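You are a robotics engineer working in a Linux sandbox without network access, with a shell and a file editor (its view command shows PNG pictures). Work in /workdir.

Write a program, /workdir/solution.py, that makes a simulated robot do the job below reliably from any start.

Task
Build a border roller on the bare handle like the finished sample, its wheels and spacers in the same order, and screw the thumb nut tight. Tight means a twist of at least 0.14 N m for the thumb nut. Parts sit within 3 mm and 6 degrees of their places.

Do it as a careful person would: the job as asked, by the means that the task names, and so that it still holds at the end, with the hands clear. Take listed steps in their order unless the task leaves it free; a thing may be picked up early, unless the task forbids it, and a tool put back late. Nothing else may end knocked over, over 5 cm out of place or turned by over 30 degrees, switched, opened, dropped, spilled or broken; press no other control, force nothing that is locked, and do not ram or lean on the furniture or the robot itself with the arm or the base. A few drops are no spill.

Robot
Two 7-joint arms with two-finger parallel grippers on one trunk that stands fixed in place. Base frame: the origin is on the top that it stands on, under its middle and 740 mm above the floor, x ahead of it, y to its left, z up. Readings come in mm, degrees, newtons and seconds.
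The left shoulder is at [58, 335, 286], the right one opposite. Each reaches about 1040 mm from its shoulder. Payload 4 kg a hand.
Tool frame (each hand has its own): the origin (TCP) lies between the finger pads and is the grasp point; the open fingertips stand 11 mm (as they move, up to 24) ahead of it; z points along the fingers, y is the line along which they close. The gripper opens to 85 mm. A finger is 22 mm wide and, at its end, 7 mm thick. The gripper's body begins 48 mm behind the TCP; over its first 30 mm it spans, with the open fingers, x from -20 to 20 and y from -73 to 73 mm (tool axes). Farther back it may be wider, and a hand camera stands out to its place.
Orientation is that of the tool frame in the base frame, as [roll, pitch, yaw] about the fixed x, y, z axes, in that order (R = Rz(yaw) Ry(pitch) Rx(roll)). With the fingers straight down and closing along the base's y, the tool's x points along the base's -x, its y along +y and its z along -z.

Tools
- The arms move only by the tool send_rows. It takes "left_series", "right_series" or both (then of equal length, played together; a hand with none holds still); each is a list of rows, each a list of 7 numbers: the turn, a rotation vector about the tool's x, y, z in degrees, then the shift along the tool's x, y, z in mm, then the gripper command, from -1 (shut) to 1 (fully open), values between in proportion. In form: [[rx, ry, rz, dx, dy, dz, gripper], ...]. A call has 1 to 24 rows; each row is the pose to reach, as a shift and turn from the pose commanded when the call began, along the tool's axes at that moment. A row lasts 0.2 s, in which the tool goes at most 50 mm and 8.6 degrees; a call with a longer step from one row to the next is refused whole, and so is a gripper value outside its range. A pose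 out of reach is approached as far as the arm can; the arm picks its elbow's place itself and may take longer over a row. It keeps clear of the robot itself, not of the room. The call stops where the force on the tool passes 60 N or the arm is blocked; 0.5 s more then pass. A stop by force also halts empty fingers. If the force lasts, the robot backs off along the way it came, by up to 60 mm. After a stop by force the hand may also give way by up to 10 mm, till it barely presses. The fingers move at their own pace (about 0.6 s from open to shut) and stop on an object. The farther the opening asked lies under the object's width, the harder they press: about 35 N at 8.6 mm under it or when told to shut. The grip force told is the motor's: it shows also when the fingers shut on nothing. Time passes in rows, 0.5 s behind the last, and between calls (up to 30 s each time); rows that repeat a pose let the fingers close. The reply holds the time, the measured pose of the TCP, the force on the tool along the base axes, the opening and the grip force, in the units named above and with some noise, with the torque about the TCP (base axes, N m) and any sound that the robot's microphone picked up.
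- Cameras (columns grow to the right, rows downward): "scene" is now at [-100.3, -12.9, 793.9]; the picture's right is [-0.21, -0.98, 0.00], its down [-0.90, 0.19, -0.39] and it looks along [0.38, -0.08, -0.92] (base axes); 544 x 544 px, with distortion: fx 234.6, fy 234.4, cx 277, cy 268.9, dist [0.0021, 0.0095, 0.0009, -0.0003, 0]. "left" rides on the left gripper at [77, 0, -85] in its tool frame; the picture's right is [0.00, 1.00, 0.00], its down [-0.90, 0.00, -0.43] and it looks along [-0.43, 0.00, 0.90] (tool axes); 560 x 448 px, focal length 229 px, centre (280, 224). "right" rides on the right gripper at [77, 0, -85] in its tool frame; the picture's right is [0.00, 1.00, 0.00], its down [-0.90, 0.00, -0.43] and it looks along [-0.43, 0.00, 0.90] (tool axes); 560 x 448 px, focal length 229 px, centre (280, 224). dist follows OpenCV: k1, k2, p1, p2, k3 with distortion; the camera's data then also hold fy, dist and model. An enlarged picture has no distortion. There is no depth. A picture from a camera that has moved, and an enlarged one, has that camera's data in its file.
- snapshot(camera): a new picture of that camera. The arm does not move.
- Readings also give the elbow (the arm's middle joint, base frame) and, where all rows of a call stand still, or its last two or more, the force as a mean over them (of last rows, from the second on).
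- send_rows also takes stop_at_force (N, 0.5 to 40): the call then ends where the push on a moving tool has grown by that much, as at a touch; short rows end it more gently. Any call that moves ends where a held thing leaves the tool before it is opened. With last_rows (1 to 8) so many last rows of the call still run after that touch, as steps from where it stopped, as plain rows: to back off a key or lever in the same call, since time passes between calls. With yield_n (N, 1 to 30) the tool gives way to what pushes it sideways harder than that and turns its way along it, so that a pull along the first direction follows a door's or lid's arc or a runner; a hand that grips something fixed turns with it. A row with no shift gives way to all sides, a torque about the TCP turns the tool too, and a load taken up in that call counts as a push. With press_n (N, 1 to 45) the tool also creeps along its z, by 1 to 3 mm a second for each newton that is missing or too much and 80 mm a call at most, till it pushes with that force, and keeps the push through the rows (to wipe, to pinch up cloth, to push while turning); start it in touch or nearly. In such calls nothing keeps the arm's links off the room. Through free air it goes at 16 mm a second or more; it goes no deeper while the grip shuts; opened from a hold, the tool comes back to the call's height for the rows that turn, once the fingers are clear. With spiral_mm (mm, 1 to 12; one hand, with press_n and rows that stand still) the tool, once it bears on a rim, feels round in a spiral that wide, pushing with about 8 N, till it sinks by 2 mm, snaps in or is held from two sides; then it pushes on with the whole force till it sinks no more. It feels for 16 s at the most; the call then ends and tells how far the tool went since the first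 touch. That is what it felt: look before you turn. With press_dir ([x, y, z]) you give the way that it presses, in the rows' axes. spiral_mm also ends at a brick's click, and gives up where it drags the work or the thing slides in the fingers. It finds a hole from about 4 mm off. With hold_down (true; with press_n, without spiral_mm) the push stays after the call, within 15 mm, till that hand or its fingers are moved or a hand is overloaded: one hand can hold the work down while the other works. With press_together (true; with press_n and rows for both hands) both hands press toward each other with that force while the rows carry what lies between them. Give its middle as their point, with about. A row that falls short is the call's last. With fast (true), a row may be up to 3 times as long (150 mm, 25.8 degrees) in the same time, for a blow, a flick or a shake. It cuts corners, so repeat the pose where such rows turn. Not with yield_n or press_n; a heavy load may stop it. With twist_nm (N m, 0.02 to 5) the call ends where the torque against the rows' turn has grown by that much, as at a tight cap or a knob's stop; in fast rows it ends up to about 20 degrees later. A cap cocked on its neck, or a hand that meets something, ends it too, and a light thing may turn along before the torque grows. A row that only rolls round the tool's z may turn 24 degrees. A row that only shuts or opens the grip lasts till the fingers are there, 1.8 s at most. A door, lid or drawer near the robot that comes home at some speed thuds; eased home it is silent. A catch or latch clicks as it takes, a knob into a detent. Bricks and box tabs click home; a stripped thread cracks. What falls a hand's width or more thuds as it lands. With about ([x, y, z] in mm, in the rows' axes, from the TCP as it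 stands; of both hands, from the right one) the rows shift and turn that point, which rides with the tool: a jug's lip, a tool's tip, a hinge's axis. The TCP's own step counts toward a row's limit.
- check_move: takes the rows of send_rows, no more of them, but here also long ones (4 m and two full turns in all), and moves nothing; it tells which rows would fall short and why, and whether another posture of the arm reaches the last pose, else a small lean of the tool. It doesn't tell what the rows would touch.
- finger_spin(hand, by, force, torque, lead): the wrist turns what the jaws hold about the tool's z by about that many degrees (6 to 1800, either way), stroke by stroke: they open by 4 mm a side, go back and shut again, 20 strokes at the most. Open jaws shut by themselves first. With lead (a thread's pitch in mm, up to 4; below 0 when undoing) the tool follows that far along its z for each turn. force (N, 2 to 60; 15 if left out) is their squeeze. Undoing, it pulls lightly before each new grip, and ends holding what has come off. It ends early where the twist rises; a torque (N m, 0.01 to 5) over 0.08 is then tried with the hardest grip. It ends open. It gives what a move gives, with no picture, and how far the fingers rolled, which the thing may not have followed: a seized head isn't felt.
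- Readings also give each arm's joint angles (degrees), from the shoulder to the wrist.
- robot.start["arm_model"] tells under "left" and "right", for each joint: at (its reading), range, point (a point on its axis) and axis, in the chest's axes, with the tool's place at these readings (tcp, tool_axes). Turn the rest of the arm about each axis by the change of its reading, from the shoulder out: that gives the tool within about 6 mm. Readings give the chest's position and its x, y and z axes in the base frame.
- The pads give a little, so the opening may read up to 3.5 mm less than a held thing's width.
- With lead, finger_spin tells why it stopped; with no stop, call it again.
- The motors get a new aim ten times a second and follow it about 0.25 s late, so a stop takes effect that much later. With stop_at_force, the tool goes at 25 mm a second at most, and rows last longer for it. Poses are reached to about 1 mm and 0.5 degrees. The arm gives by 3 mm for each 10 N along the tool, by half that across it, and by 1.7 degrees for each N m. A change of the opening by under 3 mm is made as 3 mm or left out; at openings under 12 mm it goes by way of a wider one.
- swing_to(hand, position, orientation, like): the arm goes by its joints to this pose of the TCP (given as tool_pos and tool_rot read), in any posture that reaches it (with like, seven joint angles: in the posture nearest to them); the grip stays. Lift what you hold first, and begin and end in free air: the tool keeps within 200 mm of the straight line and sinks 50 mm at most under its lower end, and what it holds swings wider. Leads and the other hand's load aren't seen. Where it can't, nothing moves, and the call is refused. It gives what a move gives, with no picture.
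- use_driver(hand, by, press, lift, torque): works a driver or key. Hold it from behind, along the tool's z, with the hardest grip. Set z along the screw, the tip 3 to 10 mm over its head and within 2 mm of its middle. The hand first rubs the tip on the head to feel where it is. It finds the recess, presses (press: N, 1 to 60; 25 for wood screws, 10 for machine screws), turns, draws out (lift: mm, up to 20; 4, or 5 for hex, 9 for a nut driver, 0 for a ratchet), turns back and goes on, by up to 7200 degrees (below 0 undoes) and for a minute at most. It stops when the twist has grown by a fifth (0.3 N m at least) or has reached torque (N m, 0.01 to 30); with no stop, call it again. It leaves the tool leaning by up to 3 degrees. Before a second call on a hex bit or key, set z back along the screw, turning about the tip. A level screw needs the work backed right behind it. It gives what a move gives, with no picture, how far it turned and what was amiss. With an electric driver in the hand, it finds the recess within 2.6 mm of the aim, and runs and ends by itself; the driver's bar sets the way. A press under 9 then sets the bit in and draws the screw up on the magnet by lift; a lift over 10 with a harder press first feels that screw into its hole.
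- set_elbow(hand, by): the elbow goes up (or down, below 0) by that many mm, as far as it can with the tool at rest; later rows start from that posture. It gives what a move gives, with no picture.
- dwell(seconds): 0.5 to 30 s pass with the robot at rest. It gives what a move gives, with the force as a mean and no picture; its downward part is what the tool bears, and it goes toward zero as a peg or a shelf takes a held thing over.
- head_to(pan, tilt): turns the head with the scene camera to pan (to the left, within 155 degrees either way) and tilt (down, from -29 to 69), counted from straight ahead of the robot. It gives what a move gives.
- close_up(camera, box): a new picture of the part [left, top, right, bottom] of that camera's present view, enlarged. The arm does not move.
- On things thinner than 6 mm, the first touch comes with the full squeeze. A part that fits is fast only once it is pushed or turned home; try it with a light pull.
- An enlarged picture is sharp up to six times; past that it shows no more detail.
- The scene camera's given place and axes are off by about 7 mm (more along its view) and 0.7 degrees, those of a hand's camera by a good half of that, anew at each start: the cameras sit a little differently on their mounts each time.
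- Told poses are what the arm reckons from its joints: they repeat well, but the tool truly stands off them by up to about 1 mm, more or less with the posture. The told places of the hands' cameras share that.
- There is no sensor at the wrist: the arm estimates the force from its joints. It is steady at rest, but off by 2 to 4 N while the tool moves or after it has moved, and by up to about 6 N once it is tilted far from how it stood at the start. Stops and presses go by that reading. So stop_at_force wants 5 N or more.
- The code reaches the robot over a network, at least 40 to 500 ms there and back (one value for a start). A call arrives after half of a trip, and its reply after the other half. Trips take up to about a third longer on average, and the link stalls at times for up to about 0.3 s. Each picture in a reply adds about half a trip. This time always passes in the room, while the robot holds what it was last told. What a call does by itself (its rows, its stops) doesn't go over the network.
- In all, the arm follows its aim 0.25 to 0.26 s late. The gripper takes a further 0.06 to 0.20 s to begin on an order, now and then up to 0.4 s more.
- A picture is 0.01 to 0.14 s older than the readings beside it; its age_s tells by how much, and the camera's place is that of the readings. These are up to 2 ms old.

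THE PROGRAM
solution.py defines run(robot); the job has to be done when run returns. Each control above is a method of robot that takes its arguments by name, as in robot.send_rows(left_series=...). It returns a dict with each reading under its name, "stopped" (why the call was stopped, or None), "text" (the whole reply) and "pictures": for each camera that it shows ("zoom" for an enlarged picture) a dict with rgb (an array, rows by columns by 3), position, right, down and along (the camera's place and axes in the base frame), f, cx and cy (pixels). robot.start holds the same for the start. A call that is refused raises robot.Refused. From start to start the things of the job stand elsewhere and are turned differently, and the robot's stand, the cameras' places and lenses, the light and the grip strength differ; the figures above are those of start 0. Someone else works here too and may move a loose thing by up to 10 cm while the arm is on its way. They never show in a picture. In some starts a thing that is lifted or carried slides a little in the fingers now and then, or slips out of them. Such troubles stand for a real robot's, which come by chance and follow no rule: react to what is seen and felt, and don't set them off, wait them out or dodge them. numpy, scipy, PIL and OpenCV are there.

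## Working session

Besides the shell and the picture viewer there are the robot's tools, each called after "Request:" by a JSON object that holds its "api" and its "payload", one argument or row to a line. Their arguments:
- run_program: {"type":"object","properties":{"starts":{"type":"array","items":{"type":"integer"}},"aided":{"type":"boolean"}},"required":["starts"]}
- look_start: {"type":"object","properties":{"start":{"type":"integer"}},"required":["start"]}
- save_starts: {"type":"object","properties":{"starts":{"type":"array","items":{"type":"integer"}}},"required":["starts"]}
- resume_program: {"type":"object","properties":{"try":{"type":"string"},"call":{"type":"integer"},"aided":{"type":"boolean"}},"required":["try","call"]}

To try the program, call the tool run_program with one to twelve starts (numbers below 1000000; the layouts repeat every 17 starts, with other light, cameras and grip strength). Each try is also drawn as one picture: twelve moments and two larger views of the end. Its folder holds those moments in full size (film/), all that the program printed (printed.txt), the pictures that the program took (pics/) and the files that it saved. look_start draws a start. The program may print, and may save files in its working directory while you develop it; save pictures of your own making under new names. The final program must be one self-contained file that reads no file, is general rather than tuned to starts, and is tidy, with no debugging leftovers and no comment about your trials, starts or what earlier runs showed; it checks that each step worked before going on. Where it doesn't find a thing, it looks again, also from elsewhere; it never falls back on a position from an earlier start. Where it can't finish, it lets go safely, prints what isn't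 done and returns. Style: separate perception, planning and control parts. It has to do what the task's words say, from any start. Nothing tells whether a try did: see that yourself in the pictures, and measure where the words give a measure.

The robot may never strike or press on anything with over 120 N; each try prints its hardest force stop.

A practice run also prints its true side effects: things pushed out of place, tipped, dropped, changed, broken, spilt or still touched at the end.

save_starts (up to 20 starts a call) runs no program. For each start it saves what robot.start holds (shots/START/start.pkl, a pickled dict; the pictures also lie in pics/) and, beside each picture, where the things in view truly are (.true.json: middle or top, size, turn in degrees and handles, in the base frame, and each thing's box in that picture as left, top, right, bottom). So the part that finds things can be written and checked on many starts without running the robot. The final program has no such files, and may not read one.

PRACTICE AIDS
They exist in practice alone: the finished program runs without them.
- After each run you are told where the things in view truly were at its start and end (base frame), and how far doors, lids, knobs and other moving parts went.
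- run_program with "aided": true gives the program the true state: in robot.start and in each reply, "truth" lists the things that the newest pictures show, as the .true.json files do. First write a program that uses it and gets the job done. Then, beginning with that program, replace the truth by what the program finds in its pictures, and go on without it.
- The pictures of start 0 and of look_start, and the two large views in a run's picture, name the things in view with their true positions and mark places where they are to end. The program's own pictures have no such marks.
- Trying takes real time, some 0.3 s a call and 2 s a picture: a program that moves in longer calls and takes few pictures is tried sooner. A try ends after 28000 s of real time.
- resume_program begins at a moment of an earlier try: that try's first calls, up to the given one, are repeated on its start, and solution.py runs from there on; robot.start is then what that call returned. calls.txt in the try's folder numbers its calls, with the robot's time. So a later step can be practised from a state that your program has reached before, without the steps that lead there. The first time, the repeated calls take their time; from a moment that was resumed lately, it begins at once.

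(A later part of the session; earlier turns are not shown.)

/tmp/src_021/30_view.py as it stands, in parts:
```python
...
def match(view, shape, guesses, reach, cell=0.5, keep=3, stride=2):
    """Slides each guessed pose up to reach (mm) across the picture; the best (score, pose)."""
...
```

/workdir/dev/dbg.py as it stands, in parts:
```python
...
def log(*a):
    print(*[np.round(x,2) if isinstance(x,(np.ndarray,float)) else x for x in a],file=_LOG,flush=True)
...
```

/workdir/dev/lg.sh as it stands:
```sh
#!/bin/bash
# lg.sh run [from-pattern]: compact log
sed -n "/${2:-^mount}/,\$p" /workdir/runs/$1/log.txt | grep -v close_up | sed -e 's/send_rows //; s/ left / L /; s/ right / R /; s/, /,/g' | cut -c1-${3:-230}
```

```bash
cd /workdir; cat dev/tr.sh; dev/tr.sh 026_start105 14 14 260; echo ======; dev/tr.sh 026_start106 6 8 260
```

```text
#!/bin/bash
# tr.sh run [before] [after]: the log round each trouble
grep -v close_up /workdir/runs/$1/log.txt | sed -e 's/send_rows //; s/ left / L /; s/ right / R /; s/, /,/g; s/ T \[[^]]*\]//; s/ q \[[^]]*\]//; s/array//g' | grep -B${2:-4} -A${3:-0} TROUBLE | cut -c1-${4:-170}
option 0.2 [345.14  42.54 137.4 ] lean 0 yaw 246 open 45
# 206 346.5 L  [344.8,43.2,143.6] [-179.7,0.1,65.8] F [0.6,-0.8,0.6] w 28.8 31.4 
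option 7.5 [222.11   9.14  35.94] lean 20 yaw 15 open 48
# 207 351.0 R  [206.4,4.9,74.0] [-179.8,19.8,-164.7] F [-0.9,3.0,0.2] w 48.4 0.1 
# 208 351.9 R  [209.1,5.3,73.2] [179.6,19.9,-164.9] F [-2.4,2.7,1.1] w 48.0 0.1 
# 209 352.8 R  [215.3,7.6,55.9] [179.8,19.9,-164.9] F [-2.6,2.8,1.8] w 48.0 0.1 
# 210 354.4 R {'stop_at_force': 7.0} [222.7,8.6,36.1] [180.0,20.2,-165.0] F [-1.2,2.1,-1.3] w 48.0 0.1 
# 211 356.0 R  [222.7,9.6,36.1] [180.0,20.3,-165.1] F [-1.3,2.0,-0.7] w 29.9 31.0 
# 212 357.1 L  [325.4,-0.6,143.0] [179.8,-0.3,65.8] F [-0.6,-0.6,0.2] w 28.8 30.8 
spindle [0.7] [345.11  41.86  92.39] 0.2 11.5
held 0.92 [-0.28 -1.15 26.75] [ -0.28   1.1  -57.29] was [-0.28  0.22 27.41] [  0.18  -0.03 -57.3 ]
# 215 360.1 L  [345.6,40.4,131.2] [178.9,0.3,65.7] F [0.7,-0.3,0.1] w 28.8 31.1 
# 216 361.8 L {'stop_at_force': 5} [346.3,40.5,127.8] [178.9,0.3,65.7] F [0.3,0.7,1.8] w 28.8 30.7 stopped in row 5 (left hand): the force on the tool changed by as much as was asked; the commanded pose now lies on the row's line,as far along as the tool got
nut above home [ 0.45 -1.48 10.64]
TROUBLE the nut missed the thread
# 217 363.4 L  [346.0,41.7,141.3] [178.8,0.3,65.7] F [-0.1,-0.1,-0.8] w 28.8 31.2 
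# 218 364.9 R  [222.7,9.6,36.0] [180.0,20.3,-165.1] F [-1.3,2.0,-0.9] w 48.4 0.1 
# 219 365.7 R  [207.4,5.3,78.5] [179.9,20.4,-165.1] F [-1.8,2.5,-0.4] w 48.4 0.1 
# 220 370.1 R  [379.2,-470.4,300.1] [179.9,0.2,119.7] F [-0.6,1.5,-0.2] w 48.4 0.0 
option 3.1 [452.97  84.52  34.71] lean 1 yaw 225 open 45
# 222 389.2 L  [452.7,85.7,59.3] [178.6,0.2,45.6] F [1.3,-1.1,-0.6] w 28.8 30.9 
# 223 392.8 L {'stop_at_force': 7.0} [452.8,85.2,36.0] [178.8,0.4,45.2] F [0.8,-0.6,2.2] w 28.8 31.2 stopped in row 14 (left hand): the force on the tool changed by as much as was asked; the commanded pose now lies on the row's line,as far along as the tool go
# 224 394.2 L  [452.8,85.1,36.0] [178.8,0.4,45.2] F [1.1,-0.7,1.8] w 45.1 0.0 
# 225 395.1 L  [452.4,85.9,61.1] [178.8,0.4,45.3] F [0.1,-2.4,-1.9] w 45.1 0.0 
# 226 396.5 L  [452.6,85.6,139.0] [178.8,0.4,45.3] F [-0.5,-1.8,-1.4] w 45.1 0.2 
# 227 402.4 L  [531.4,256.5,281.5] [179.8,0.2,-114.5] F [0.0,-0.7,0.3] w 85.1 0.1 
# 228 403.9 L  [541.5,278.5,300.1] [179.9,0.0,-135.2] F [-0.4,-2.3,-1.4] w 85.1 0.0 
# 230 406.0 L  [431.6,168.4,299.8] [179.8,0.1,-135.2] F [0.6,0.2,0.6] w 85.1 0.1 
# 232 408.1 L  [321.3,60.1,300.2] [179.8,0.1,-135.2] F [1.0,-0.7,0.3] w 85.1 0.1 
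======
# 210 306.1 L {'stop_at_force': 5} [414.1,102.8,123.2] [179.6,0.1,-69.0] F [-0.3,0.7,0.9] w 28.8 44.6 stopped in row 9 (left hand): the force on the tool changed by as much as was asked; the commanded pose now lies on the row's line,as far along as the tool go
nut above home [-0.38 -0.16  6.99]
# 211 356.1 finger_spin L {'by': 720.0,'lead': 1.0,'torque': 0.18} [414.3,102.0,122.2] [-179.6,-0.5,111.1] F [-0.9,0.3,0.5] w 44.0 0.1 fingers rolled: 720.0 | strokes: 5
# 212 356.8 L  [413.8,102.1,138.4] [-179.2,-0.4,111.0] F [-0.7,0.1,-0.1] w 44.0 0.0 
# 213 358.3 L  [414.0,102.5,187.9] [-179.8,0.1,111.0] F [-0.1,0.4,0.0] w 85.1 0.1 
# 214 swing_to REFUSED swing_to was refused: it found no way there; nothing moved
TROUBLE swing_to was refused: it found no way there; nothing moved
# 215 359.9 R  [307.3,27.4,35.5] [179.9,30.1,-145.2] F [1.5,0.8,0.4] w 47.9 0.0 
# 216 360.7 R  [288.5,14.1,74.5] [179.8,30.3,-145.2] F [1.4,0.8,0.6] w 47.9 0.0 
# 217 365.2 R  [380.8,-470.8,299.4] [-179.8,0.0,119.9] F [-1.8,-0.4,-0.2] w 47.9 0.1 
# 218 366.2 L  [414.1,102.4,187.9] [-179.8,0.1,111.0] F [-0.1,0.4,0.2] w 85.1 0.0 
# 219 369.7 swing_to L  [571.0,315.6,300.4] [179.8,-0.1,-134.6] F [-0.8,0.3,0.0] w 85.1 0.1 
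# 220 370.7 L  [570.9,316.0,300.3] [-179.9,0.2,-134.6] F [-1.1,0.3,0.1] w 85.1 0.1 
# 222 372.6 L  [462.0,204.5,300.2] [-179.9,0.3,-134.6] F [-0.8,0.7,0.5] w 85.1 0.0 
# 224 374.4 L  [354.0,93.6,300.0] [-180.0,0.0,-134.0] F [-0.7,0.2,0.5] w 85.1 0.1 
```

View /workdir/runs/026_start110/film.png

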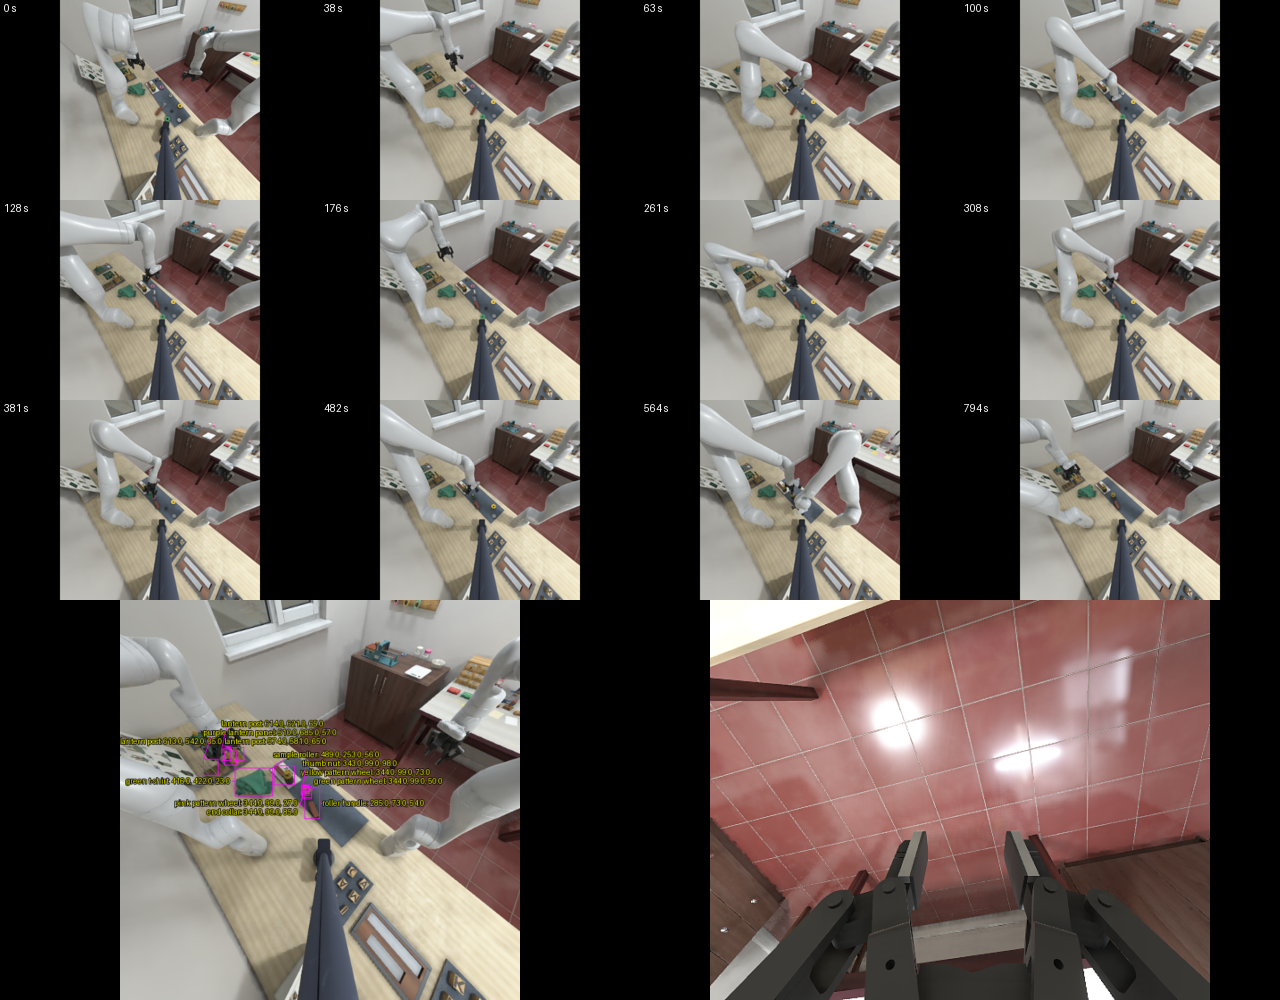

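```bash
cd /workdir; dev/tr.sh 026_start110 7 3 200; echo ======; dev/tr.sh 026_start112 7 12 200
```

```text
# 52 114.0 L  [408.3,-7.2,71.4] [-180.0,0.0,176.8] F [0.1,-0.6,0.2] w 16.1 39.9 
# 53 115.1 L  [409.1,-7.1,103.9] [180.0,0.0,176.9] F [0.8,1.3,-2.0] w 16.1 39.5 
option 0.0 [344.73  98.5   79.91] lean 0 yaw 0 open 32
# 54 117.3 L  [392.9,99.2,178.8] [179.9,0.2,-179.6] F [0.7,1.0,0.4] w 16.1 39.7 
spindle [0.66] [344.96  98.32  92.86] 0.14 0.0
held 0.77 [ 0.34  0.03 63.09] [ -0.11  -0.46 -57.3 ] was [-0.14 -0.04 63.39] [ -0.03   0.01 -57.3 ]
# 57 119.6 L  [345.6,99.1,167.0] [-179.7,0.0,-179.6] F [1.5,0.6,0.8] w 0.0 29.1 stopped in row 3 (left hand): the held thing left the tool; the commanded pose is now the measured one
TROUBLE the core slipped out of the fingers
# 58 123.5 L  [579.5,295.6,300.7] [180.0,-0.1,-137.2] F [-0.4,0.4,-1.1] w 84.8 0.0 
# 60 125.6 L  [466.1,189.3,299.8] [179.9,0.1,-137.2] F [2.0,1.2,-0.3] w 84.8 0.0 
# 62 127.8 L  [352.4,84.7,300.0] [179.9,0.1,-137.2] F [1.4,1.2,-1.3] w 84.8 0.0 
--
# 73 163.6 L  [471.8,96.4,59.0] [-179.7,-50.0,-173.1] F [1.4,-1.7,0.2] w 33.6 0.0 
again core (0.88,([381.27, 85.42, 26.15]),98.2,105.4)
# 75 165.0 L  [459.3,95.4,47.1] [-179.7,-49.8,-173.0] F [2.3,-0.2,2.2] w 33.6 0.1 
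# 76 166.6 L {'stop_at_force': 7.0} [442.2,93.1,32.8] [179.4,-49.9,-172.4] F [1.8,-0.2,0.3] w 33.6 0.2 
# 77 168.3 L  [442.3,93.0,33.1] [179.5,-49.9,-172.4] F [2.0,-0.5,1.2] w 17.6 39.1 
# 78 169.4 L  [442.2,92.8,65.6] [179.5,-49.8,-172.4] F [0.7,0.0,-0.9] w 17.6 0.1 
held 0.24 [34.79 -3.47 26.1 ] [-53.69   0.79 -20.  ] was [34.3   0.11 51.52] [-42.8   -0.01 -38.1 ]
TROUBLE the core cannot be made out between the fingers
# 80 170.6 L  [442.3,92.6,70.2] [179.5,-49.8,-172.4] F [1.4,-0.8,-0.8] w 0.0 31.6 stopped in row 1 (left hand): the held thing left the tool; the commanded pose is now the measured one
TROUBLE the core slipped out of the fingers
# 81 172.1 L  [442.1,92.9,139.1] [179.5,-49.8,-172.4] F [0.3,-1.6,-0.7] w 0.0 32.3 
# 82 175.7 L  [635.6,346.2,300.0] [180.0,0.0,-137.1] F [1.3,-1.2,-0.3] w 84.8 0.0 
# 84 177.8 L  [521.1,240.9,300.2] [180.0,0.1,-137.1] F [1.4,2.0,-0.6] w 85.2 0.0 
--
seat wheel None
option 0.1 [ 288.13 -125.36   31.63] lean 0 yaw 191 open 71
# 226 430.6 L  [288.1,-126.1,127.1] [-180.0,0.0,11.0] F [1.3,0.4,-0.1] w 85.2 0.0 
again wheel (0.88,([ 288.07,-125.1 ,   8.01]),0.0,-4.6)
option 0.0 [ 288.07 -125.1    31.64] lean 0 yaw 190 open 71
# 228 433.6 L  [288.4,-125.2,71.5] [180.0,0.0,10.5] F [1.2,0.9,0.7] w 71.2 0.1 
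again wheel None
TROUBLE the wheel is not where it was
# 230 435.4 L  [288.2,-124.6,133.0] [179.9,0.0,10.5] F [0.7,0.0,-0.1] w 71.2 0.0 
# 231 440.4 L  [579.8,296.2,299.5] [-179.8,0.0,-137.2] F [0.4,-0.1,-1.2] w 85.2 0.1 
# 233 442.6 L  [465.9,189.3,299.6] [179.9,0.0,-137.1] F [2.3,1.9,-0.1] w 85.2 0.0 
======
seat wheel None
option 0.0 [362.57 -51.4   31.63] lean 0 yaw 145 open 71
# 151 256.2 L  [362.2,-51.5,127.2] [-179.9,0.1,-34.3] F [-1.4,-0.6,1.2] w 84.8 0.0 
again wheel (0.76,([362.83,-50.9 ,  8.  ]),0.0,55.2)
option 0.0 [362.83 -50.9   31.63] lean 0 yaw 145 open 71
# 153 259.4 L  [363.1,-51.0,71.8] [-179.9,0.1,-34.8] F [0.1,-1.6,0.6] w 70.8 0.1 
again wheel None
TROUBLE the wheel is not where it was
# 155 261.2 L  [362.5,-50.2,132.4] [-179.9,0.0,-34.8] F [0.6,3.2,-1.6] w 70.8 0.0 
# 156 265.1 L  [540.7,277.6,299.6] [180.0,-0.1,-135.2] F [0.4,-0.3,-0.1] w 84.8 0.0 
# 158 267.2 L  [430.5,167.6,299.8] [180.0,0.1,-135.2] F [0.4,-1.1,-0.6] w 84.8 0.0 
# 160 269.4 L  [320.3,58.1,300.1] [179.9,0.1,-135.2] F [2.1,-0.4,-1.4] w 84.8 0.0 
# 162 271.5 L  [210.4,-51.0,299.7] [179.8,0.1,-135.2] F [0.3,1.8,-0.3] w 84.8 0.0 
# 164 273.8 L  [101.0,-160.3,300.5] [-179.9,0.0,-135.1] F [-1.4,-0.1,1.4] w 84.8 0.0 
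stock 
   sample 0.84 [406.4 185.6  56.5] t0 y46 None 
   handle 0.72 [293.2  92.6  54. ] t0 y-95 None 
   wheel 0.75 [354.7 -22.1  15. ] t0 y57 [255. 231.  85.] 
   thumb nut 0.89 [374.5  37.   15. ] t0 y42 [216.  161.   50.5] 
   end collar 0.86 [  93.5 -208.2    4.5] t0 y6 [173. 161. 143.]
--
# 183 328.1 L  [292.7,94.1,133.2] [-179.4,-0.1,-135.0] F [1.5,1.1,-0.7] w 69.6 0.0 
# 184 329.6 L  [293.5,93.4,145.2] [179.9,0.0,-135.0] F [2.0,-1.0,-0.6] w 85.2 0.0 
spindle [0.69,0.59,0.19] [293.54  93.    93.06] 0.06 0.6
seat wheel (0.78,([-0.52,-0.5 ,-0.21]),1.0)
# 187 332.8 L  [293.6,92.5,145.3] [179.9,0.0,-135.0] F [1.8,-0.2,0.0] w 85.2 0.0 
spindle [0.6,0.4] [293.36  92.77  92.94] 0.69 -0.1
seat end collar None
TROUBLE the L hand has no room to work
# 190 337.1 L  [540.2,277.8,299.6] [179.9,-0.1,-135.1] F [0.2,-0.7,1.1] w 85.2 0.1 
# 192 339.2 L  [430.6,167.7,299.6] [179.9,0.0,-135.0] F [-0.2,0.1,-0.5] w 85.2 0.0 
# 194 341.4 L  [320.2,58.2,299.8] [179.9,0.2,-135.1] F [1.1,0.6,-1.2] w 85.2 0.0 
# 196 343.5 L  [210.7,-50.9,299.6] [180.0,0.2,-135.0] F [1.9,1.0,0.7] w 85.2 0.0 
# 198 345.7 L  [100.3,-160.6,299.6] [180.0,0.2,-135.0] F [1.3,-1.4,2.0] w 85.2 0.1 
stock 
   sample 0.84 [406.4 185.6  56.5] t0 y46 None 
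   handle 0.73 [293.   92.4  54. ] t0 y-95 None 
   thumb nut 0.88 [374.6  37.   15. ] t0 y42 [214.5 160.5  50. ] 
   end collar 0.87 [  93.3 -208.3    4.5] t0 y0 [173. 162. 144.]
# 200 373.6 L  [293.7,92.3,144.5] [-179.9,0.0,-134.9] F [-0.2,-0.2,1.3] w 85.2 0.0 
spindle [0.58,0.4] [293.28  92.81  92.87] 0.78 0.1
```

```bash
cd /workdir; grep -h "nut above home" runs/02[1-6]_*/log.txt | awk '{print}' | tr '\n' ' '; echo; for r in runs/026_*; do echo $r; grep "finger_spin" $r/log.txt | sed -e 's/.*finger_spin left//; s/\[[^]]*\]//g' | cut -c1-260; done | head -70
```

```text
nut above home [0.01 0.17 6.79] nut above home [0.21 0.52 6.96] nut above home [-0.03 -0.36  6.45] nut above home [ 0.36 -0.42  6.73] nut above home [ 0.07 -0.38  6.62] nut above home [ 0.01 -0.04  6.54] nut above home [0.08 0.1  6.32] nut above home [-0.07 -0.15  6.2 ] nut above home [ 0.24 -0.23  7.07] nut above home [-0.07  0.05  6.03] nut above home [-0.47  0.02  6.81] nut above home [0.48 0.07 6.09] nut above home [ 0.47 -0.35  5.65] nut above home [ 0.16 -0.03  6.08] nut above home [0.38 0.31 6.  ] nut above home [-0.11  0.29  6.07] nut above home [0.24 0.2  0.08] nut above home [-0.36 -0.15  6.14] nut above home [0.21 0.02 6.11] nut above home [-0.37 -0.35  5.64] nut above home [ 0.45 -1.48 10.64] nut above home [-0.65  0.12  6.75] nut above home [-0.38 -0.16  6.99] nut above home [-0.1  -0.04  7.06] nut above home [0.35 0.19 6.55] nut above home [0.55 0.21 6.62] nut above home [-0.53 -0.07  6.82] nut above home [0.27 0.1  5.45] nut above home [0.64 0.2  6.56] nut above home [-0.04  0.42  6.5 ] 
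runs/026_start102
 {'by': 720.0, 'lead': 1.0, 'torque': 0.18}   F  T  w 44.4 0.0 q  fingers rolled: 720.0 | strokes: 5
 {'by': 1800.0, 'lead': 1.0, 'torque': 0.3}   F  T  w 44.4 0.1 q  fingers rolled: 790.0 | strokes: 5
 {'by': 1323.9244130906723, 'lead': 1.0, 'torque': 0.3}   F  T  w 43.6 0.0 q  fingers rolled: 630.0 | strokes: 6 | stopped: the twist at the wrist rose to the torque asked for
 {'by': 45.0, 'lead': 1.0, 'torque': 0.3}   F  T  w 44.4 0.1 q  fingers rolled: 20.0 | strokes: 2 | stopped: the twist at the wrist rose to the torque asked for
runs/026_start103
 {'by': 720.0, 'lead': 1.0, 'torque': 0.18}   F  T  w 44.5 0.0 q  fingers rolled: 720.0 | strokes: 5
 {'by': 1800.0, 'lead': 1.0, 'torque': 0.3}   F  T  w 44.5 0.0 q  fingers rolled: 780.0 | strokes: 5
 {'by': 1052.9501867530412, 'lead': 1.0, 'torque': 0.3}   F  T  w 43.5 0.0 q  fingers rolled: 656.0 | strokes: 6 | stopped: the twist at the wrist rose to the torque asked for
 {'by': 45.0, 'lead': 1.0, 'torque': 0.3}   F  T  w 44.8 0.1 q  fingers rolled: 1.0 | strokes: 2 | stopped: the twist at the wrist rose to the torque asked for
runs/026_start104
 {'by': 720.0, 'lead': 1.0, 'torque': 0.18}   F  T  w 44.4 0.0 q  fingers rolled: 720.0 | strokes: 5
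 {'by': 1800.0, 'lead': 1.0, 'torque': 0.3}   F  T  w 44.4 0.1 q  fingers rolled: 830.0 | strokes: 6
 {'by': 1379.585545662208, 'lead': 1.0, 'torque': 0.3}   F  T  w 44.4 0.0 q  fingers rolled: 595.0 | strokes: 6 | stopped: the twist at the wrist rose to the torque asked for
 {'by': 45.0, 'lead': 1.0, 'torque': 0.3}   F  T  w 44.7 0.1 q  fingers rolled: 1.0 | strokes: 2 | stopped: the twist at the wrist rose to the torque asked for
runs/026_start105
 {'by': 720.0, 'lead': 1.0, 'torque': 0.18}   F  T  w 44.4 0.1 q  fingers rolled: 720.0 | strokes: 6
 {'by': 1800.0, 'lead': 1.0, 'torque': 0.3}   F  T  w 44.4 0.1 q  fingers rolled: 840.0 | strokes: 6
 {'by': 1416.4375437948438, 'lead': 1.0, 'torque': 0.3}   F  T  w 44.4 0.0 q  fingers rolled: 579.0 | strokes: 6 | stopped: the twist at the wrist rose to the torque asked for
 {'by': 45.0, 'lead': 1.0, 'torque': 0.3}   F  T  w 44.9 0.0 q  fingers rolled: 1.0 | strokes: 2 | stopped: the twist at the wrist rose to the torque asked for
runs/026_start106
 {'by': 720.0, 'lead': 1.0, 'torque': 0.18}   F  T  w 44.0 0.1 q  fingers rolled: 720.0 | strokes: 5
 {'by': 1800.0, 'lead': 1.0, 'torque': 0.3}   F  T  w 44.0 0.0 q  fingers rolled: 840.0 | strokes: 6
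 {'by': 1196.3625761438425, 'lead': 1.0, 'torque': 0.3}   F  T  w 44.5 0.0 q  fingers rolled: 579.0 | strokes: 6 | stopped: the twist at the wrist rose to the torque asked for
 {'by': 45.0, 'lead': 1.0, 'torque': 0.3}   F  T  w 44.5 0.0 q  fingers rolled: 1.0 | strokes: 2 | stopped: the twist at the wrist rose to the torque asked for
runs/026_start107
 {'by': 720.0, 'lead': 1.0, 'torque': 0.18}   F  T  w 44.5 0.0 q  fingers rolled: 720.0 | strokes: 5
 {'by': 1800.0, 'lead': 1.0, 'torque': 0.3}   F  T  w 44.5 0.0 q  fingers rolled: 770.0 | strokes: 5
 {'by': 1573.483077986928, 'lead': 1.0, 'torque': 0.3}   F  T  w 44.5 0.1 q  fingers rolled: 656.0 | strokes: 6 | stopped: the twist at the wrist rose to the torque asked for
 {'by': 45.0, 'lead': 1.0, 'torque': 0.3}   F  T  w 44.5 0.1 q  fingers rolled: 1.0 | strokes: 2 | stopped: the twist at the wrist rose to the torque asked for
runs/026_start108
 {'by': 720.0, 'lead': 1.0, 'torque': 0.18}   F  T  w 44.4 0.2 q  fingers rolled: 720.0 | strokes: 5
 {'by': 1800.0, 'lead': 1.0, 'torque': 0.3}   F  T  w 44.4 0.0 q  fingers rolled: 790.0 | strokes: 5
 {'by': 1557.2680229661255, 'lead': 1.0, 'torque': 0.3}   F  T  w 44.4 0.0 q  fingers rolled: 630.0 | strokes: 6 | stopped: the twist at the wrist rose to the torque asked for
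 {'by': 45.0, 'lead': 1.0, 'torque': 0.3}   F  T  w 44.4 0.0 q  fingers rolled: 0.0 | strokes: 2 | stopped: the twist at the wrist rose to the torque asked for
runs/026_start109
 {'by': 720.0, 'lead': 1.0, 'torque': 0.18}   F  T  w 44.5 0.1 q  fingers rolled: 720.0 | strokes: 5
 {'by': 1800.0, 'lead': 1.0, 'torque': 0.3}   F  T  w 44.5 0.1 q  fingers rolled: 790.0 | strokes: 5
 {'by': 1800.0, 'lead': 1.0, 'torque': 0.3}   F  T  w 44.8 0.1 q  fingers rolled: 683.0 | strokes: 7 | stopped: the twist at the wrist rose to the torque asked for
 {'by': 45.0, 'lead': 1.0, 'torque': 0.3}   F  T  w 44.8 0.1 q  fingers rolled: 45.0 | strokes: 2
 {'by': 1198.416122752887, 'lead': 1.0, 'torque': 0.3}   F  T  w 44.8 0.2 q  fingers rolled: 28.0 | strokes: 2 | stopped: the twist at the wrist rose to the torque asked for
 {'by': 45.0, 'lead': 1.0, 'torque': 0.3}   F  T  w 44.8 0.0 q  fingers rolled: 45.0 | strokes: 2
 {'by': 1197.742565564377, 'lead': 1.0, 'torque': 0.23}   F  T  w 44.5 0.1 q  fingers rolled: 2.0 | strokes: 2 | stopped: the twist at the wrist rose to the torque asked for
 {'by': 45.0, 'lead': 1.0, 'torque': 0.23}   F  T  w 44.8 0.0 q  fingers rolled: 1.0 | strokes: 2 | stopped: the twist at the wrist rose to the torque asked for
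runs/026_start110
 {'by': 720.0, 'lead': 1.0, 'torque': 0.18}   F  T  w 43.9 0.1 q  fingers rolled: 720.0 | strokes: 6
 {'by': 1800.0, 'lead': 1.0, 'torque': 0.3}   F  T  w 43.9 0.0 q  fingers rolled: 880.0 | strokes: 6
 {'by': 1375.753171232982, 'lead': 1.0, 'torque': 0.3}   F  T  w 44.4 0.0 q  fingers rolled: 553.0 | strokes: 6 | stopped: the twist at the wrist rose to the torque asked for
 {'by': 45.0, 'lead': 1.0, 'torque': 0.3}   F  T  w 44.4 0.1 q  fingers rolled: 1.0 | strokes: 2 | stopped: the twist at the wrist rose to the torque asked for
runs/026_start111
 {'by': 720.0, 'lead': 1.0, 'torque': 0.18}   F  T  w 44.0 0.1 q  fingers rolled: 720.0 | strokes: 5
 {'by': 1800.0, 'lead': 1.0, 'torque': 0.3}   F  T  w 44.0 0.0 q  fingers rolled: 920.0 | strokes: 6
 {'by': 1147.4509074261596, 'lead': 1.0, 'torque': 0.3}   F  T  w 44.4 0.1 q  fingers rolled: 512.0 | strokes: 5 | stopped: the twist at the wrist rose to the torque asked for
 {'by': 45.0, 'lead': 1.0, 'torque': 0.3}   F  T  w 44.4 0.1 q  fingers rolled: 0.0 | strokes: 2 | stopped: the twist at the wrist rose to the torque asked for
runs/026_start112
 {'by': 720.0, 'lead': 1.0, 'torque': 0.18}   F  T  w 44.4 0.0 q  fingers rolled: 720.0 | strokes: 5
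 {'by': 1800.0, 'lead': 1.0, 'torque': 0.3}   F  T  w 44.4 0.0 q  fingers rolled: 880.0 | strokes: 6
 {'by': 1158.1845335073433, 'lead': 1.0, 'torque': 0.3}   F  T  w 44.4 0.0 q  fingers rolled: 553.0 | strokes: 6 | stopped: the twist at the wrist rose to the torque asked for
 {'by': 45.0, 'lead': 1.0, 'torque': 0.3}   F  T  w 44.4 0.0 q  fingers rolled: 1.0 | strokes: 2 | stopped: the twist at the wrist rose to the torque asked for
runs/026_start113
 {'by': 720.0, 'lead': 1.0, 'torque': 0.18}   F  T  w 44.4 0.0 q  fingers rolled: 720.0 | strokes: 6
 {'by': 1800.0, 'lead': 1.0, 'torque': 0.3}   F  T  w 44.4 0.1 q  fingers rolled: 850.0 | strokes: 6
 {'by': 1370.77521107444, 'lead': 1.0, 'torque': 0.3}   F  T  w 44.4 0.0 q  fingers rolled: 578.0 | strokes: 6 | stopped: the twist at the wrist rose to the torque asked for
 {'by': 45.0, 'lead': 1.0, 'torque': 0.3}   F  T  w 44.4 0.0 q  fingers rolled: 1.0 | strokes: 2 | stopped: the twist at the wrist rose to the torque asked for
```

```bash
cd /workdir; dev/lg.sh 026_start112 2>/dev/null | sed -n '/^# 200/,/^# 222/p' | cut -c1-200; echo; grep -n "collar" runs/026_start112/log.txt | cut -c1-200; echo; grep -A22 "finger_spin left {'by': 1800" runs/026_start109/log.txt | grep -v close_up | sed -e 's/ q \[[^]]*\]//' | cut -c1-330 | head -50
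```

```text
# 200 373.6 L  [293.7,92.3,144.5] [-179.9,0.0,-134.9] F [-0.2,-0.2,1.3] T [0.13,0.06,0.24] w 85.2 0.0 q [12,23,-43,120,22,45,66] 
spindle [0.58,0.4] [293.28  92.81  92.87] 0.78 0.1
seat end collar None
option 3.8 [  91.96 -209.61   24.94] lean 10 yaw 225 open 54
# 203 380.4 L  [119.3,-171.0,130.1] [-179.5,8.2,24.3] F [2.1,1.1,-1.1] T [-0.15,0.35,0.14] w 85.2 0.1 q [76,36,-3,92,-8,52,-98] 
# 204 381.9 L  [96.8,-205.2,128.4] [179.7,10.1,45.1] F [1.1,1.4,-0.4] T [-0.18,0.26,0.05] w 85.2 0.0 q [83,36,3,91,-13,47,-118] 
again end collar (0.91,array([  94.63,-206.96,   5.39]),17.7,-0.7)
option 5.0 [  89.33 -209.97   29.13] lean 14 yaw 268 open 54
# 206 384.2 L  [96.8,-204.8,177.4] [180.0,0.3,45.1] F [2.4,0.0,0.0] T [0.22,0.4,-0.08] w 54.4 0.1 q [90,37,8,79,-6,64,-127] 
# 207 399.1 swing_to L  [80.7,-205.2,177.0] [180.0,-0.2,88.6] F [-1.6,-0.8,0.1] T [0.19,-0.19,0.03] w 54.4 0.0 q [59,50,-59,77,43,76,153] 
# 208 400.6 L  [80.6,-204.9,68.0] [167.4,7.4,87.9] F [-1.8,0.7,-0.6] T [-0.2,-0.12,0.23] w 54.4 0.1 q [68,52,-46,94,62,58,130] 
again end collar (0.91,array([  95.29,-206.71,   5.67]),17.9,-0.5)
# 210 401.9 L  [84.8,-206.9,51.0] [167.5,7.3,88.0] F [-0.8,-0.6,1.4] T [0.15,0.08,0.01] w 54.4 0.0 q [68,54,-45,94,64,56,129] 
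# 211 403.5 L {'stop_at_force': 7.0} [89.9,-209.6,28.7] [167.0,7.3,87.9] F [-0.1,0.2,1.2] T [0.04,0.14,0.04] w 54.4 0.1 q [69,56,-44,94,66,55,128] 
# 212 405.0 L  [90.0,-209.4,29.1] [167.0,7.3,87.9] F [0.0,0.9,1.3] T [-0.11,0.15,0.0] w 35.5 35.7 q [69,56,-44,94,66,55,128] 
# 213 406.2 L  [90.0,-210.3,61.8] [167.1,7.0,87.8] F [1.4,-0.9,0.5] T [0.16,0.24,0.13] w 35.5 35.6 q [68,53,-46,93,62,58,132] 
option 0.4 [294.98  94.84 106.6 ] lean 20 yaw 230 open 52
# 214 408.2 L  [90.2,-210.7,194.9] [180.0,0.0,88.4] F [1.6,-1.6,0.7] T [0.26,0.29,0.1] w 35.5 35.5 q [59,49,-58,74,41,78,156] 
# 215 422.7 swing_to L  [264.1,57.5,194.5] [-179.9,0.0,50.1] F [0.1,1.3,1.7] T [-0.19,0.05,0.11] w 35.5 36.1 q [23,16,-37,114,12,53,-116] 
# 216 424.2 L  [264.7,58.1,140.7] [179.8,20.1,50.2] F [0.9,1.4,1.5] T [-0.03,0.03,0.17] w 35.5 36.0 q [2,26,-43,122,-4,37,-89] 
spindle [0.66] [293.41  92.67  92.58] 0.37 0.4
held 0.92 [ 6.12  0.4  23.84] [-19.12   1.14 -54.  ] was [ 5.84 -0.09 23.46] [-19.86   0.2  -53.75]
# 219 426.4 L  [293.8,95.4,127.5] [178.7,19.8,49.8] F [-0.6,1.1,-0.9] T [-0.04,0.1,0.21] w 35.5 35.8 q [-6,28,-43,123,-2,36,-83] 
# 220 428.7 L {'stop_at_force': 7.0} [293.8,95.2,106.9] [178.7,19.2,49.8] F [0.8,0.2,-0.3] T [0.03,0.28,0.14] w 35.5 35.8 q [-3,30,-40,124,0,32,-84] 
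short 0.12
# 221 430.1 L  [293.8,95.2,107.0] [178.7,19.2,49.8] F [0.8,0.2,-0.1] T [0.03,0.29,0.12] w 52.4 0.0 q [-3,30,-40,124,0,32,-84] 
# 222 431.2 L  [293.9,94.9,138.9] [178.6,19.1,49.7] F [0.2,2.5,0.4] T [-0.31,0.24,0.22] w 52.4 0.0 q [-6,27,-44,122,-1,38,-84] 

41:   end collar 0.85 [  93.5 -208.     4.5] t0 y0 [169. 158. 141.]
257:   end collar 0.86 [  93.5 -208.2    4.5] t0 y6 [173. 161. 143.]
295:seat end collar None
311:   end collar 0.87 [  93.3 -208.3    4.5] t0 y0 [173. 162. 144.]
316:seat end collar None
320:# 205 close_up left again end collar
321:again end collar (0.91, array([  94.63, -206.96,    5.39]), 17.7, -0.7)
326:# 209 close_up left again end collar
327:again end collar (0.91, array([  95.29, -206.71,    5.67]), 17.9, -0.5)
338:# 218 close_up left held end collar
349:seat end collar (0.93, array([0.26, 0.36, 0.78]), 0.2)

# 223 476.0 finger_spin left {'by': 1800.0, 'lead': 1.0, 'torque': 0.3} [328.1, 43.8, 122.1] [-180.0, 0.2, 96.7] F [-1.4, -0.5, -0.5] T [0.02, -0.27, -0.01] w 44.5 0.1 fingers rolled: 790.0 | strokes: 5
# 224 551.8 finger_spin left {'by': 1800.0, 'lead': 1.0, 'torque': 0.3} [328.1, 43.6, 121.3] [-179.4, 0.5, 162.2] F [0.6, -0.8, -2.1] T [0.21, 0.06, 0.04] w 44.8 0.1 fingers rolled: 683.0 | strokes: 7 | stopped: the twist at the wrist rose to the torque asked for
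# 225 566.5 finger_spin left {'by': 45.0, 'lead': 1.0, 'torque': 0.3} [328.3, 43.7, 121.5] [-179.6, 0.7, 142.2] F [-1.6, 0.4, 0.6] T [-0.22, -0.36, 0.03] w 44.8 0.1 fingers rolled: 45.0 | strokes: 2
# 226 567.3 send_rows left  [328.1, 43.5, 139.2] [-179.6, 0.7, 142.2] F [-1.0, -1.5, -0.4] T [0.18, -0.31, -0.03] w 44.8 0.1 
# 227 569.2 send_rows left  [328.2, 43.8, 144.1] [180.0, 0.4, 142.2] F [0.7, -2.2, -0.2] T [0.3, -0.15, -0.01] w 84.7 0.0 
spindle [0.37, 0.48, 0.72, 0.39, 0.28] [329.17  44.17  92.25] 0.21 -28.7
seat thumb nut (0.94, array([0.08, 0.02, 1.83]), 0.2)
# 230 573.1 send_rows left  [329.4, 44.5, 158.9] [179.9, -0.1, 136.2] F [-2.2, -0.4, 0.4] T [0.21, -0.37, -0.05] w 46.7 0.0 
# 231 574.0 send_rows left  [328.9, 44.4, 140.7] [-179.9, -0.1, 136.3] F [-0.5, 0.4, 0.4] T [-0.02, -0.05, 0.02] w 46.7 0.1 
# 232 575.6 send_rows left {'stop_at_force': 7.0} [329.1, 43.9, 118.8] [-179.8, 0.0, 136.3] F [-1.4, -2.0, 0.9] T [0.39, -0.26, 0.08] w 46.7 0.1 
# 233 577.1 send_rows left  [328.7, 43.4, 119.0] [-179.7, 0.0, 136.3] F [-3.5, -3.2, 1.3] T [0.29, -0.27, 0.06] w 28.9 22.2 
# 234 591.0 finger_spin left {'by': 1198.416122752887, 'lead': 1.0, 'torque': 0.3} [328.6, 43.4, 118.7] [-179.9, -0.1, 102.9] F [-0.9, 1.1, 1.2] T [-0.01, -0.31, 0.04] w 44.8 0.2 fingers rolled: 28.0 | strokes: 2 | stopped: the twist at the wrist rose to the torque asked for
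# 235 612.0 finger_spin left {'by': 45.0, 'lead': 1.0, 'torque': 0.3} [328.8, 43.0, 119.0] [180.0, -0.2, 139.6] F [-0.9, -1.3, 0.6] T [0.27, -0.23, -0.03] w 44.8 0.0 fingers rolled: 45.0 | strokes: 2
# 236 612.9 send_rows left  [329.2, 43.3, 138.6] [179.9, -0.2, 139.6] F [-0.8, -0.5, -2.0] T [0.14, -0.29, -0.06] w 44.8 0.1 
# 237 614.4 send_rows left  [328.6, 44.8, 143.9] [180.0, -0.2, 139.6] F [-0.8, 0.1, -2.4] T [0.13, -0.38, -0.1] w 84.7 0.1 
spindle [0.37, 0.48, 0.72, 0.39, 0.29] [329.31  44.04  92.22] 0.24 -28.8
seat thumb nut (0.94, array([ 0.05, -0.01,  1.83]), 0.1)
# 240 618.5 send_rows left  [329.4, 44.4, 158.7] [-179.8, 0.1, 136.0] F [-0.2, -1.1, 0.9] T [0.28, -0.28, -0.09] w 46.7 0.0 
# 241 619.4 send_rows left  [329.1, 44.2, 140.9] [-179.8, 0.0, 136.0] F [-1.6, -0.1, 1.4] T [0.02, -0.44, -0.07] w 46.7 0.0 
# 242 621.1 send_rows left {'stop_at_force': 7.0} [328.9, 44.0, 118.8] [-179.8, 0.0, 136.0] F [-2.0, 0.0, 1.4] T [0.06, -0.33, -0.13] w 46.7 0.0 
```

```bash
cd /workdir; python3 - <<'E'
import glob,re,collections,numpy as np
D=collections.defaultdict(list)
for f in sorted(glob.glob('runs/02[16]_*/log.txt')):
    last={}
    L=open(f).read().split('\n')
    sp=[]
    for l in L:
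        m=re.match(r'seat (.*) \(([\d.]+), array\(\[(.*)\]\), ([\d.]+)\)',l)
        if m:
            v=[float(x) for x in m.group(3).split(',')]
            if m.group(1)=='thumb nut': last['n']=v[2]
            else: D[m.group(1)].append(v[2])
        m=re.match(r'spindle \[.*?\] \[(.*?)\]',l)
        if m: sp.append(float(m.group(1).split()[2])-85)
    D['nut'].append(last.get('n',np.nan))
    print(f.split('/')[1], 'foot z first/last', round(sp[0],2), round(sp[-1],2), 'nut',last.get('n'), [l for l in L if l.startswith('mount')][-1][:120])
for k,v in D.items(): print(k,len(v),np.round(np.percentile(v,[0,5,50,95,100]),2))
E
```

```text
021_start0 foot z first/last 7.95 7.41 nut 1.3 mount 6 [-3.24  2.48 -3.01] [ 0.1  -0.1   0.01] [407.8  185.2  104.95] 0.24
021_start1 foot z first/last 7.96 7.55 nut 1.23 mount 6 [ 0.47 -3.43  1.77] [ 0.1  -0.23  0.28] [440.5  222.89 105.04] 0.1
021_start10 foot z first/last 7.93 8.09 nut -0.36 mount 6 [-2.87 -1.76 -0.97] [ 0.01  0.01 -0.11] [407.75 187.17 105.  ] 0.09
021_start13 foot z first/last 7.97 7.61 nut -0.03 mount 6 [ 4.46 -2.06 -2.08] [-0.01  0.31  0.08] [441.69 221.48 104.99] 0.22
021_start14 foot z first/last 7.96 7.68 nut 0.29 mount 6 [-2.53 -0.5   0.06] [ 0.26  0.2  -0.16] [442.35 221.81 105.  ] 0.15
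021_start15 foot z first/last 7.95 7.88 nut 0.02 mount 6 [-0.67  0.99 -1.29] [ 0.02 -0.16 -0.33] [440.9  227.1  104.97] 0.11
021_start2 foot z first/last 7.95 7.65 nut 0.08 mount 6 [1.57 2.77 2.23] [ 0.2   0.14 -0.07] [440.79 222.63 105.01] 0.31
021_start3 foot z first/last 7.95 8.15 nut -0.1 mount 6 [ 3.62 -1.92 -6.86] [-0.33 -0.27 -0.15] [407.97 187.72 104.93] 0.18
021_start5 foot z first/last 7.97 7.44 nut 0.42 mount 6 [2.04 3.6  5.48] [-0.04  0.03 -0.25] [407.49 188.04 105.04] 0.22
021_start7 foot z first/last 7.95 8.06 nut -0.03 mount 6 [ 0.03 -1.47  0.36] [-0.11 -0.17  0.25] [441.95 221.73 105.01] 0.18
021_start8 foot z first/last 7.99 7.7 nut 0.32 mount 6 [ 4.24 -0.53  1.19] [-0.02  0.11 -0.03] [442.59 211.42 105.01] 0.14
021_start9 foot z first/last 7.95 8.0 nut 0.21 mount 6 [ 0.79 -3.8  -1.91] [ 0.07  0.36 -0.06] [441.82 223.5  105.  ] 0.08
026_start102 foot z first/last 7.94 7.98 nut 0.1 mount 6 [-0.68  1.58 -3.54] [-0.11 -0.02 -0.05] [407.04 187.04 104.94] 0.15
026_start103 foot z first/last 7.96 7.81 nut -0.11 mount 6 [ 1.23  4.62 -1.13] [ 0.36 -0.   -0.12] [440.71 223.56 104.95] 0.12
026_start104 foot z first/last 7.95 7.47 nut 0.02 mount 6 [-1.9   1.45 -4.62] [-0.23 -0.33 -0.25] [440.55 223.44 104.93] 0.09
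026_start105 foot z first/last 7.97 8.04 nut 0.23 mount 6 [-6.94  1.38  0.36] [ 0.23 -0.48  0.49] [405.75 187.72 104.99] 0.13
026_start106 foot z first/last 7.96 7.86 nut -0.04 mount 6 [ -2.14  -2.31 -12.  ] [ 0.31 -0.12  0.11] [442.85 223.74 104.92] 0.13
026_start107 foot z first/last 7.97 7.63 nut 0.43 mount 6 [ 3.74 -2.37  3.56] [ 0.02  0.26 -0.03] [406.6  187.95 105.06] 0.2
026_start108 foot z first/last 7.97 7.59 nut 1.37 mount 6 [-2.14  1.29 -0.88] [ 0.07 -0.02 -0.11] [440.73 223.16 104.97] 0.34
026_start109 foot z first/last 7.96 7.23 nut 1.88 mount 6 [ 0.21 -3.06 -1.55] [-0.17 -0.04  0.06] [443.76 223.36 104.99] 0.18
026_start110 foot z first/last 7.92 7.24 nut 0.4 mount 6 [-1.34  3.17 -3.41] [ 0.13 -0.14  0.16] [444.87 210.86 104.94] 0.09
026_start111 foot z first/last 7.95 8.12 nut 0.18 mount 6 [ 0.39 -0.56  0.08] [-0.38 -0.27 -0.47] [443.05 223.82 105.  ] 0.12
026_start112 foot z first/last 7.93 7.55 nut -0.09 mount 6 [0.27 1.2  4.45] [-0.34 -0.38  0.27] [406.38 185.61 105.04] 0.22
026_start113 foot z first/last 7.95 7.23 nut 1.14 mount 6 [ 0.62  0.62 -2.28] [-0.1   0.09  0.01] [440.75 223.36 104.97] 0.17
core 24 [-0.33 -0.14  0.12  1.02  1.47]
wheel 72 [-0.83 -0.52 -0.16  0.55  1.34]
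spacer 48 [-1.33 -0.8  -0.36  0.64  0.89]
end collar 24 [0.07 0.1  0.5  1.35 1.41]
nut 24 [-0.36 -0.11  0.2   1.36  1.88]
```

```bash
cd /workdir; cat dev/lib.py; cat dev/t_seat.py; grep -B3 "seat thumb" runs/026_start109/log.txt | grep close_up | tail -2;  grep -B3 "seat thumb" runs/026_start103/log.txt | grep close_up | tail -2
```

```text
import glob,pickle,sys,json,time,os
for _f in sorted(glob.glob('/workdir/src/*.py')): exec(compile(open(_f).read(),_f,'exec'))
np.set_printoptions(precision=2,suppress=True,linewidth=200)
def load(f): return pickle.load(open(f,'rb'))
def draw(view,items,up=1):
    im=np.clip(view.image,0,255).astype(np.uint8)[:,:,::-1].copy()
    if up>1: im=cv2.resize(im,None,fx=up,fy=up,interpolation=cv2.INTER_CUBIC)
    for k,(shape,pose) in enumerate(items):
        pts,_,w=view.outline(shape,pose)
        for u in view.project(pose.to_world(pts)):
            if np.abs(u).max()<5000: cv2.circle(im,tuple(np.round(((u+.5)*up-.5)*16).astype(int)),12,[(0,0,255),(255,255,0),(0,255,0)][k%3],-1,cv2.LINE_AA,4)
    return im
def sheet(ims,cols,f='/workdir/dev/m.png',W=None,H=None,labels=None):
    W=W or max(i.shape[1] for i in ims); H=H or max(i.shape[0] for i in ims); out=[]
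    for k,im in enumerate(ims):
        s=min(W/im.shape[1],H/im.shape[0],1); im=cv2.resize(im,None,fx=s,fy=s,interpolation=cv2.INTER_AREA)
        c=np.zeros((H,W,3),np.uint8); c[:im.shape[0],:im.shape[1]]=im[:H,:W]
        if labels: cv2.putText(c,str(labels[k]),(3,13),0,0.45,(0,255,255),1)
        out.append(c)
    while len(out)%cols: out.append(np.zeros((H,W,3),np.uint8))
    cv2.imwrite(f,np.vstack([np.hstack(out[i:i+cols]) for i in range(0,len(out),cols)]))
def loadz(f):
    pic,rd,truth,tag=load(f); pic=dict(pic); pic['rgb']=cv2.imdecode(pic['rgb'],1)[:,:,::-1]; return pic,rd,truth,tag
def log(*a): print(*[np.round(x,2) if isinstance(x,(np.ndarray,float)) else x for x in a])
def viewz(f):
    pic,rd,tr,tag=loadz(f); v=View(pic,Pose(*rd['mount'])); v.rd,v.truth,v.tag=rd,tr,tag; return v
def tool(v,h='left'): return Pose(v.rd[h+'_tool_pos'],Rotation.from_euler('xyz',v.rd[h+'_tool_rot'],degrees=True).as_matrix())
np.set_printoptions(legacy='1.25')
class FakeRobot:
    class Refused(Exception): pass
    def __init__(s,n): s.start=load(f'/workdir/shots/{n}/start.pkl')
def fake_job(run,n=None):
    """job with the readings of the last close-up of a run"""
    vs=[viewz(f) for f in sorted(glob.glob(f'/workdir/runs/{run}/z*.pkl'))]
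    j=Job(FakeRobot(int(run.split('start')[1])%17)); v=vs[-1] if n is None else vs[n]
    j.rig.readings=v.rd; j.hand.mount=Pose(*vs[-1].rd['mount']); j.hand.aim=j.hand.pose; j.holder.aim=j.holder.pose
    l=[l for l in open(f'/workdir/runs/{run}/log.txt') if l.startswith('board')][0].replace('[',' ').replace(']',' ').split()
    j.board=Pose([float(x) for x in l[1:4]]).spun(float(l[4]))
    return j,vs
# every look at a seat: is what is seen on the axle truly there?
exec(open('/workdir/dev/lib.py').read())
import re,multiprocessing as mp
def log(*a): pass
K={'core':CORE,'wheel':WHEEL,'spacer':SPACER,'end collar':COLLAR,'thumb nut':NUT}
ORDER=[CORE,WHEEL,SPACER,WHEEL,SPACER,WHEEL,COLLAR,NUT]
def one(a):
    f,name,n,top,key,old=a; v=viewz(f); kind=K[name]; fitted=ORDER[:n]
    axle=Pose(top-85*UP).spun(key); v.blockers=[(roller(fitted).shape,axle)]
    t0=time.time(); s=locate_on_axle(v,kind,axle,seats([*fitted,kind])[-1])
    if (s is None)!=(old=='None'): return f[5:],name,n,old,s and (round(s.score,2),s.middle-axle.p,round(s.pose.tilt),s.colour)
T=[]
for run in sorted(sum([glob.glob('runs/'+r) for r in sys.argv[1:]],[])):
    n=0; last='core'
    for top,key,m,name,old in re.findall(r'spindle \[.*?\] \[(.*?)\] \S+ (\S+)\n# (\d+) close_up left seat\nseat ([a-z ]+) (None|\()',open(run+'/log.txt').read()):
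        if name!=last: n+=1; last=name
        T.append((f'{run}/z{int(m):04d}.pkl',name,n,np.array(top.split(),float),float(key),old))
with mp.Pool(2) as p:
    R=p.map(one,T)
print(len(T))
for r in R:
    if r: print(*r)
# 248 close_up left spindle
# 249 close_up left seat
# 242 close_up left spindle
# 243 close_up left seat
```

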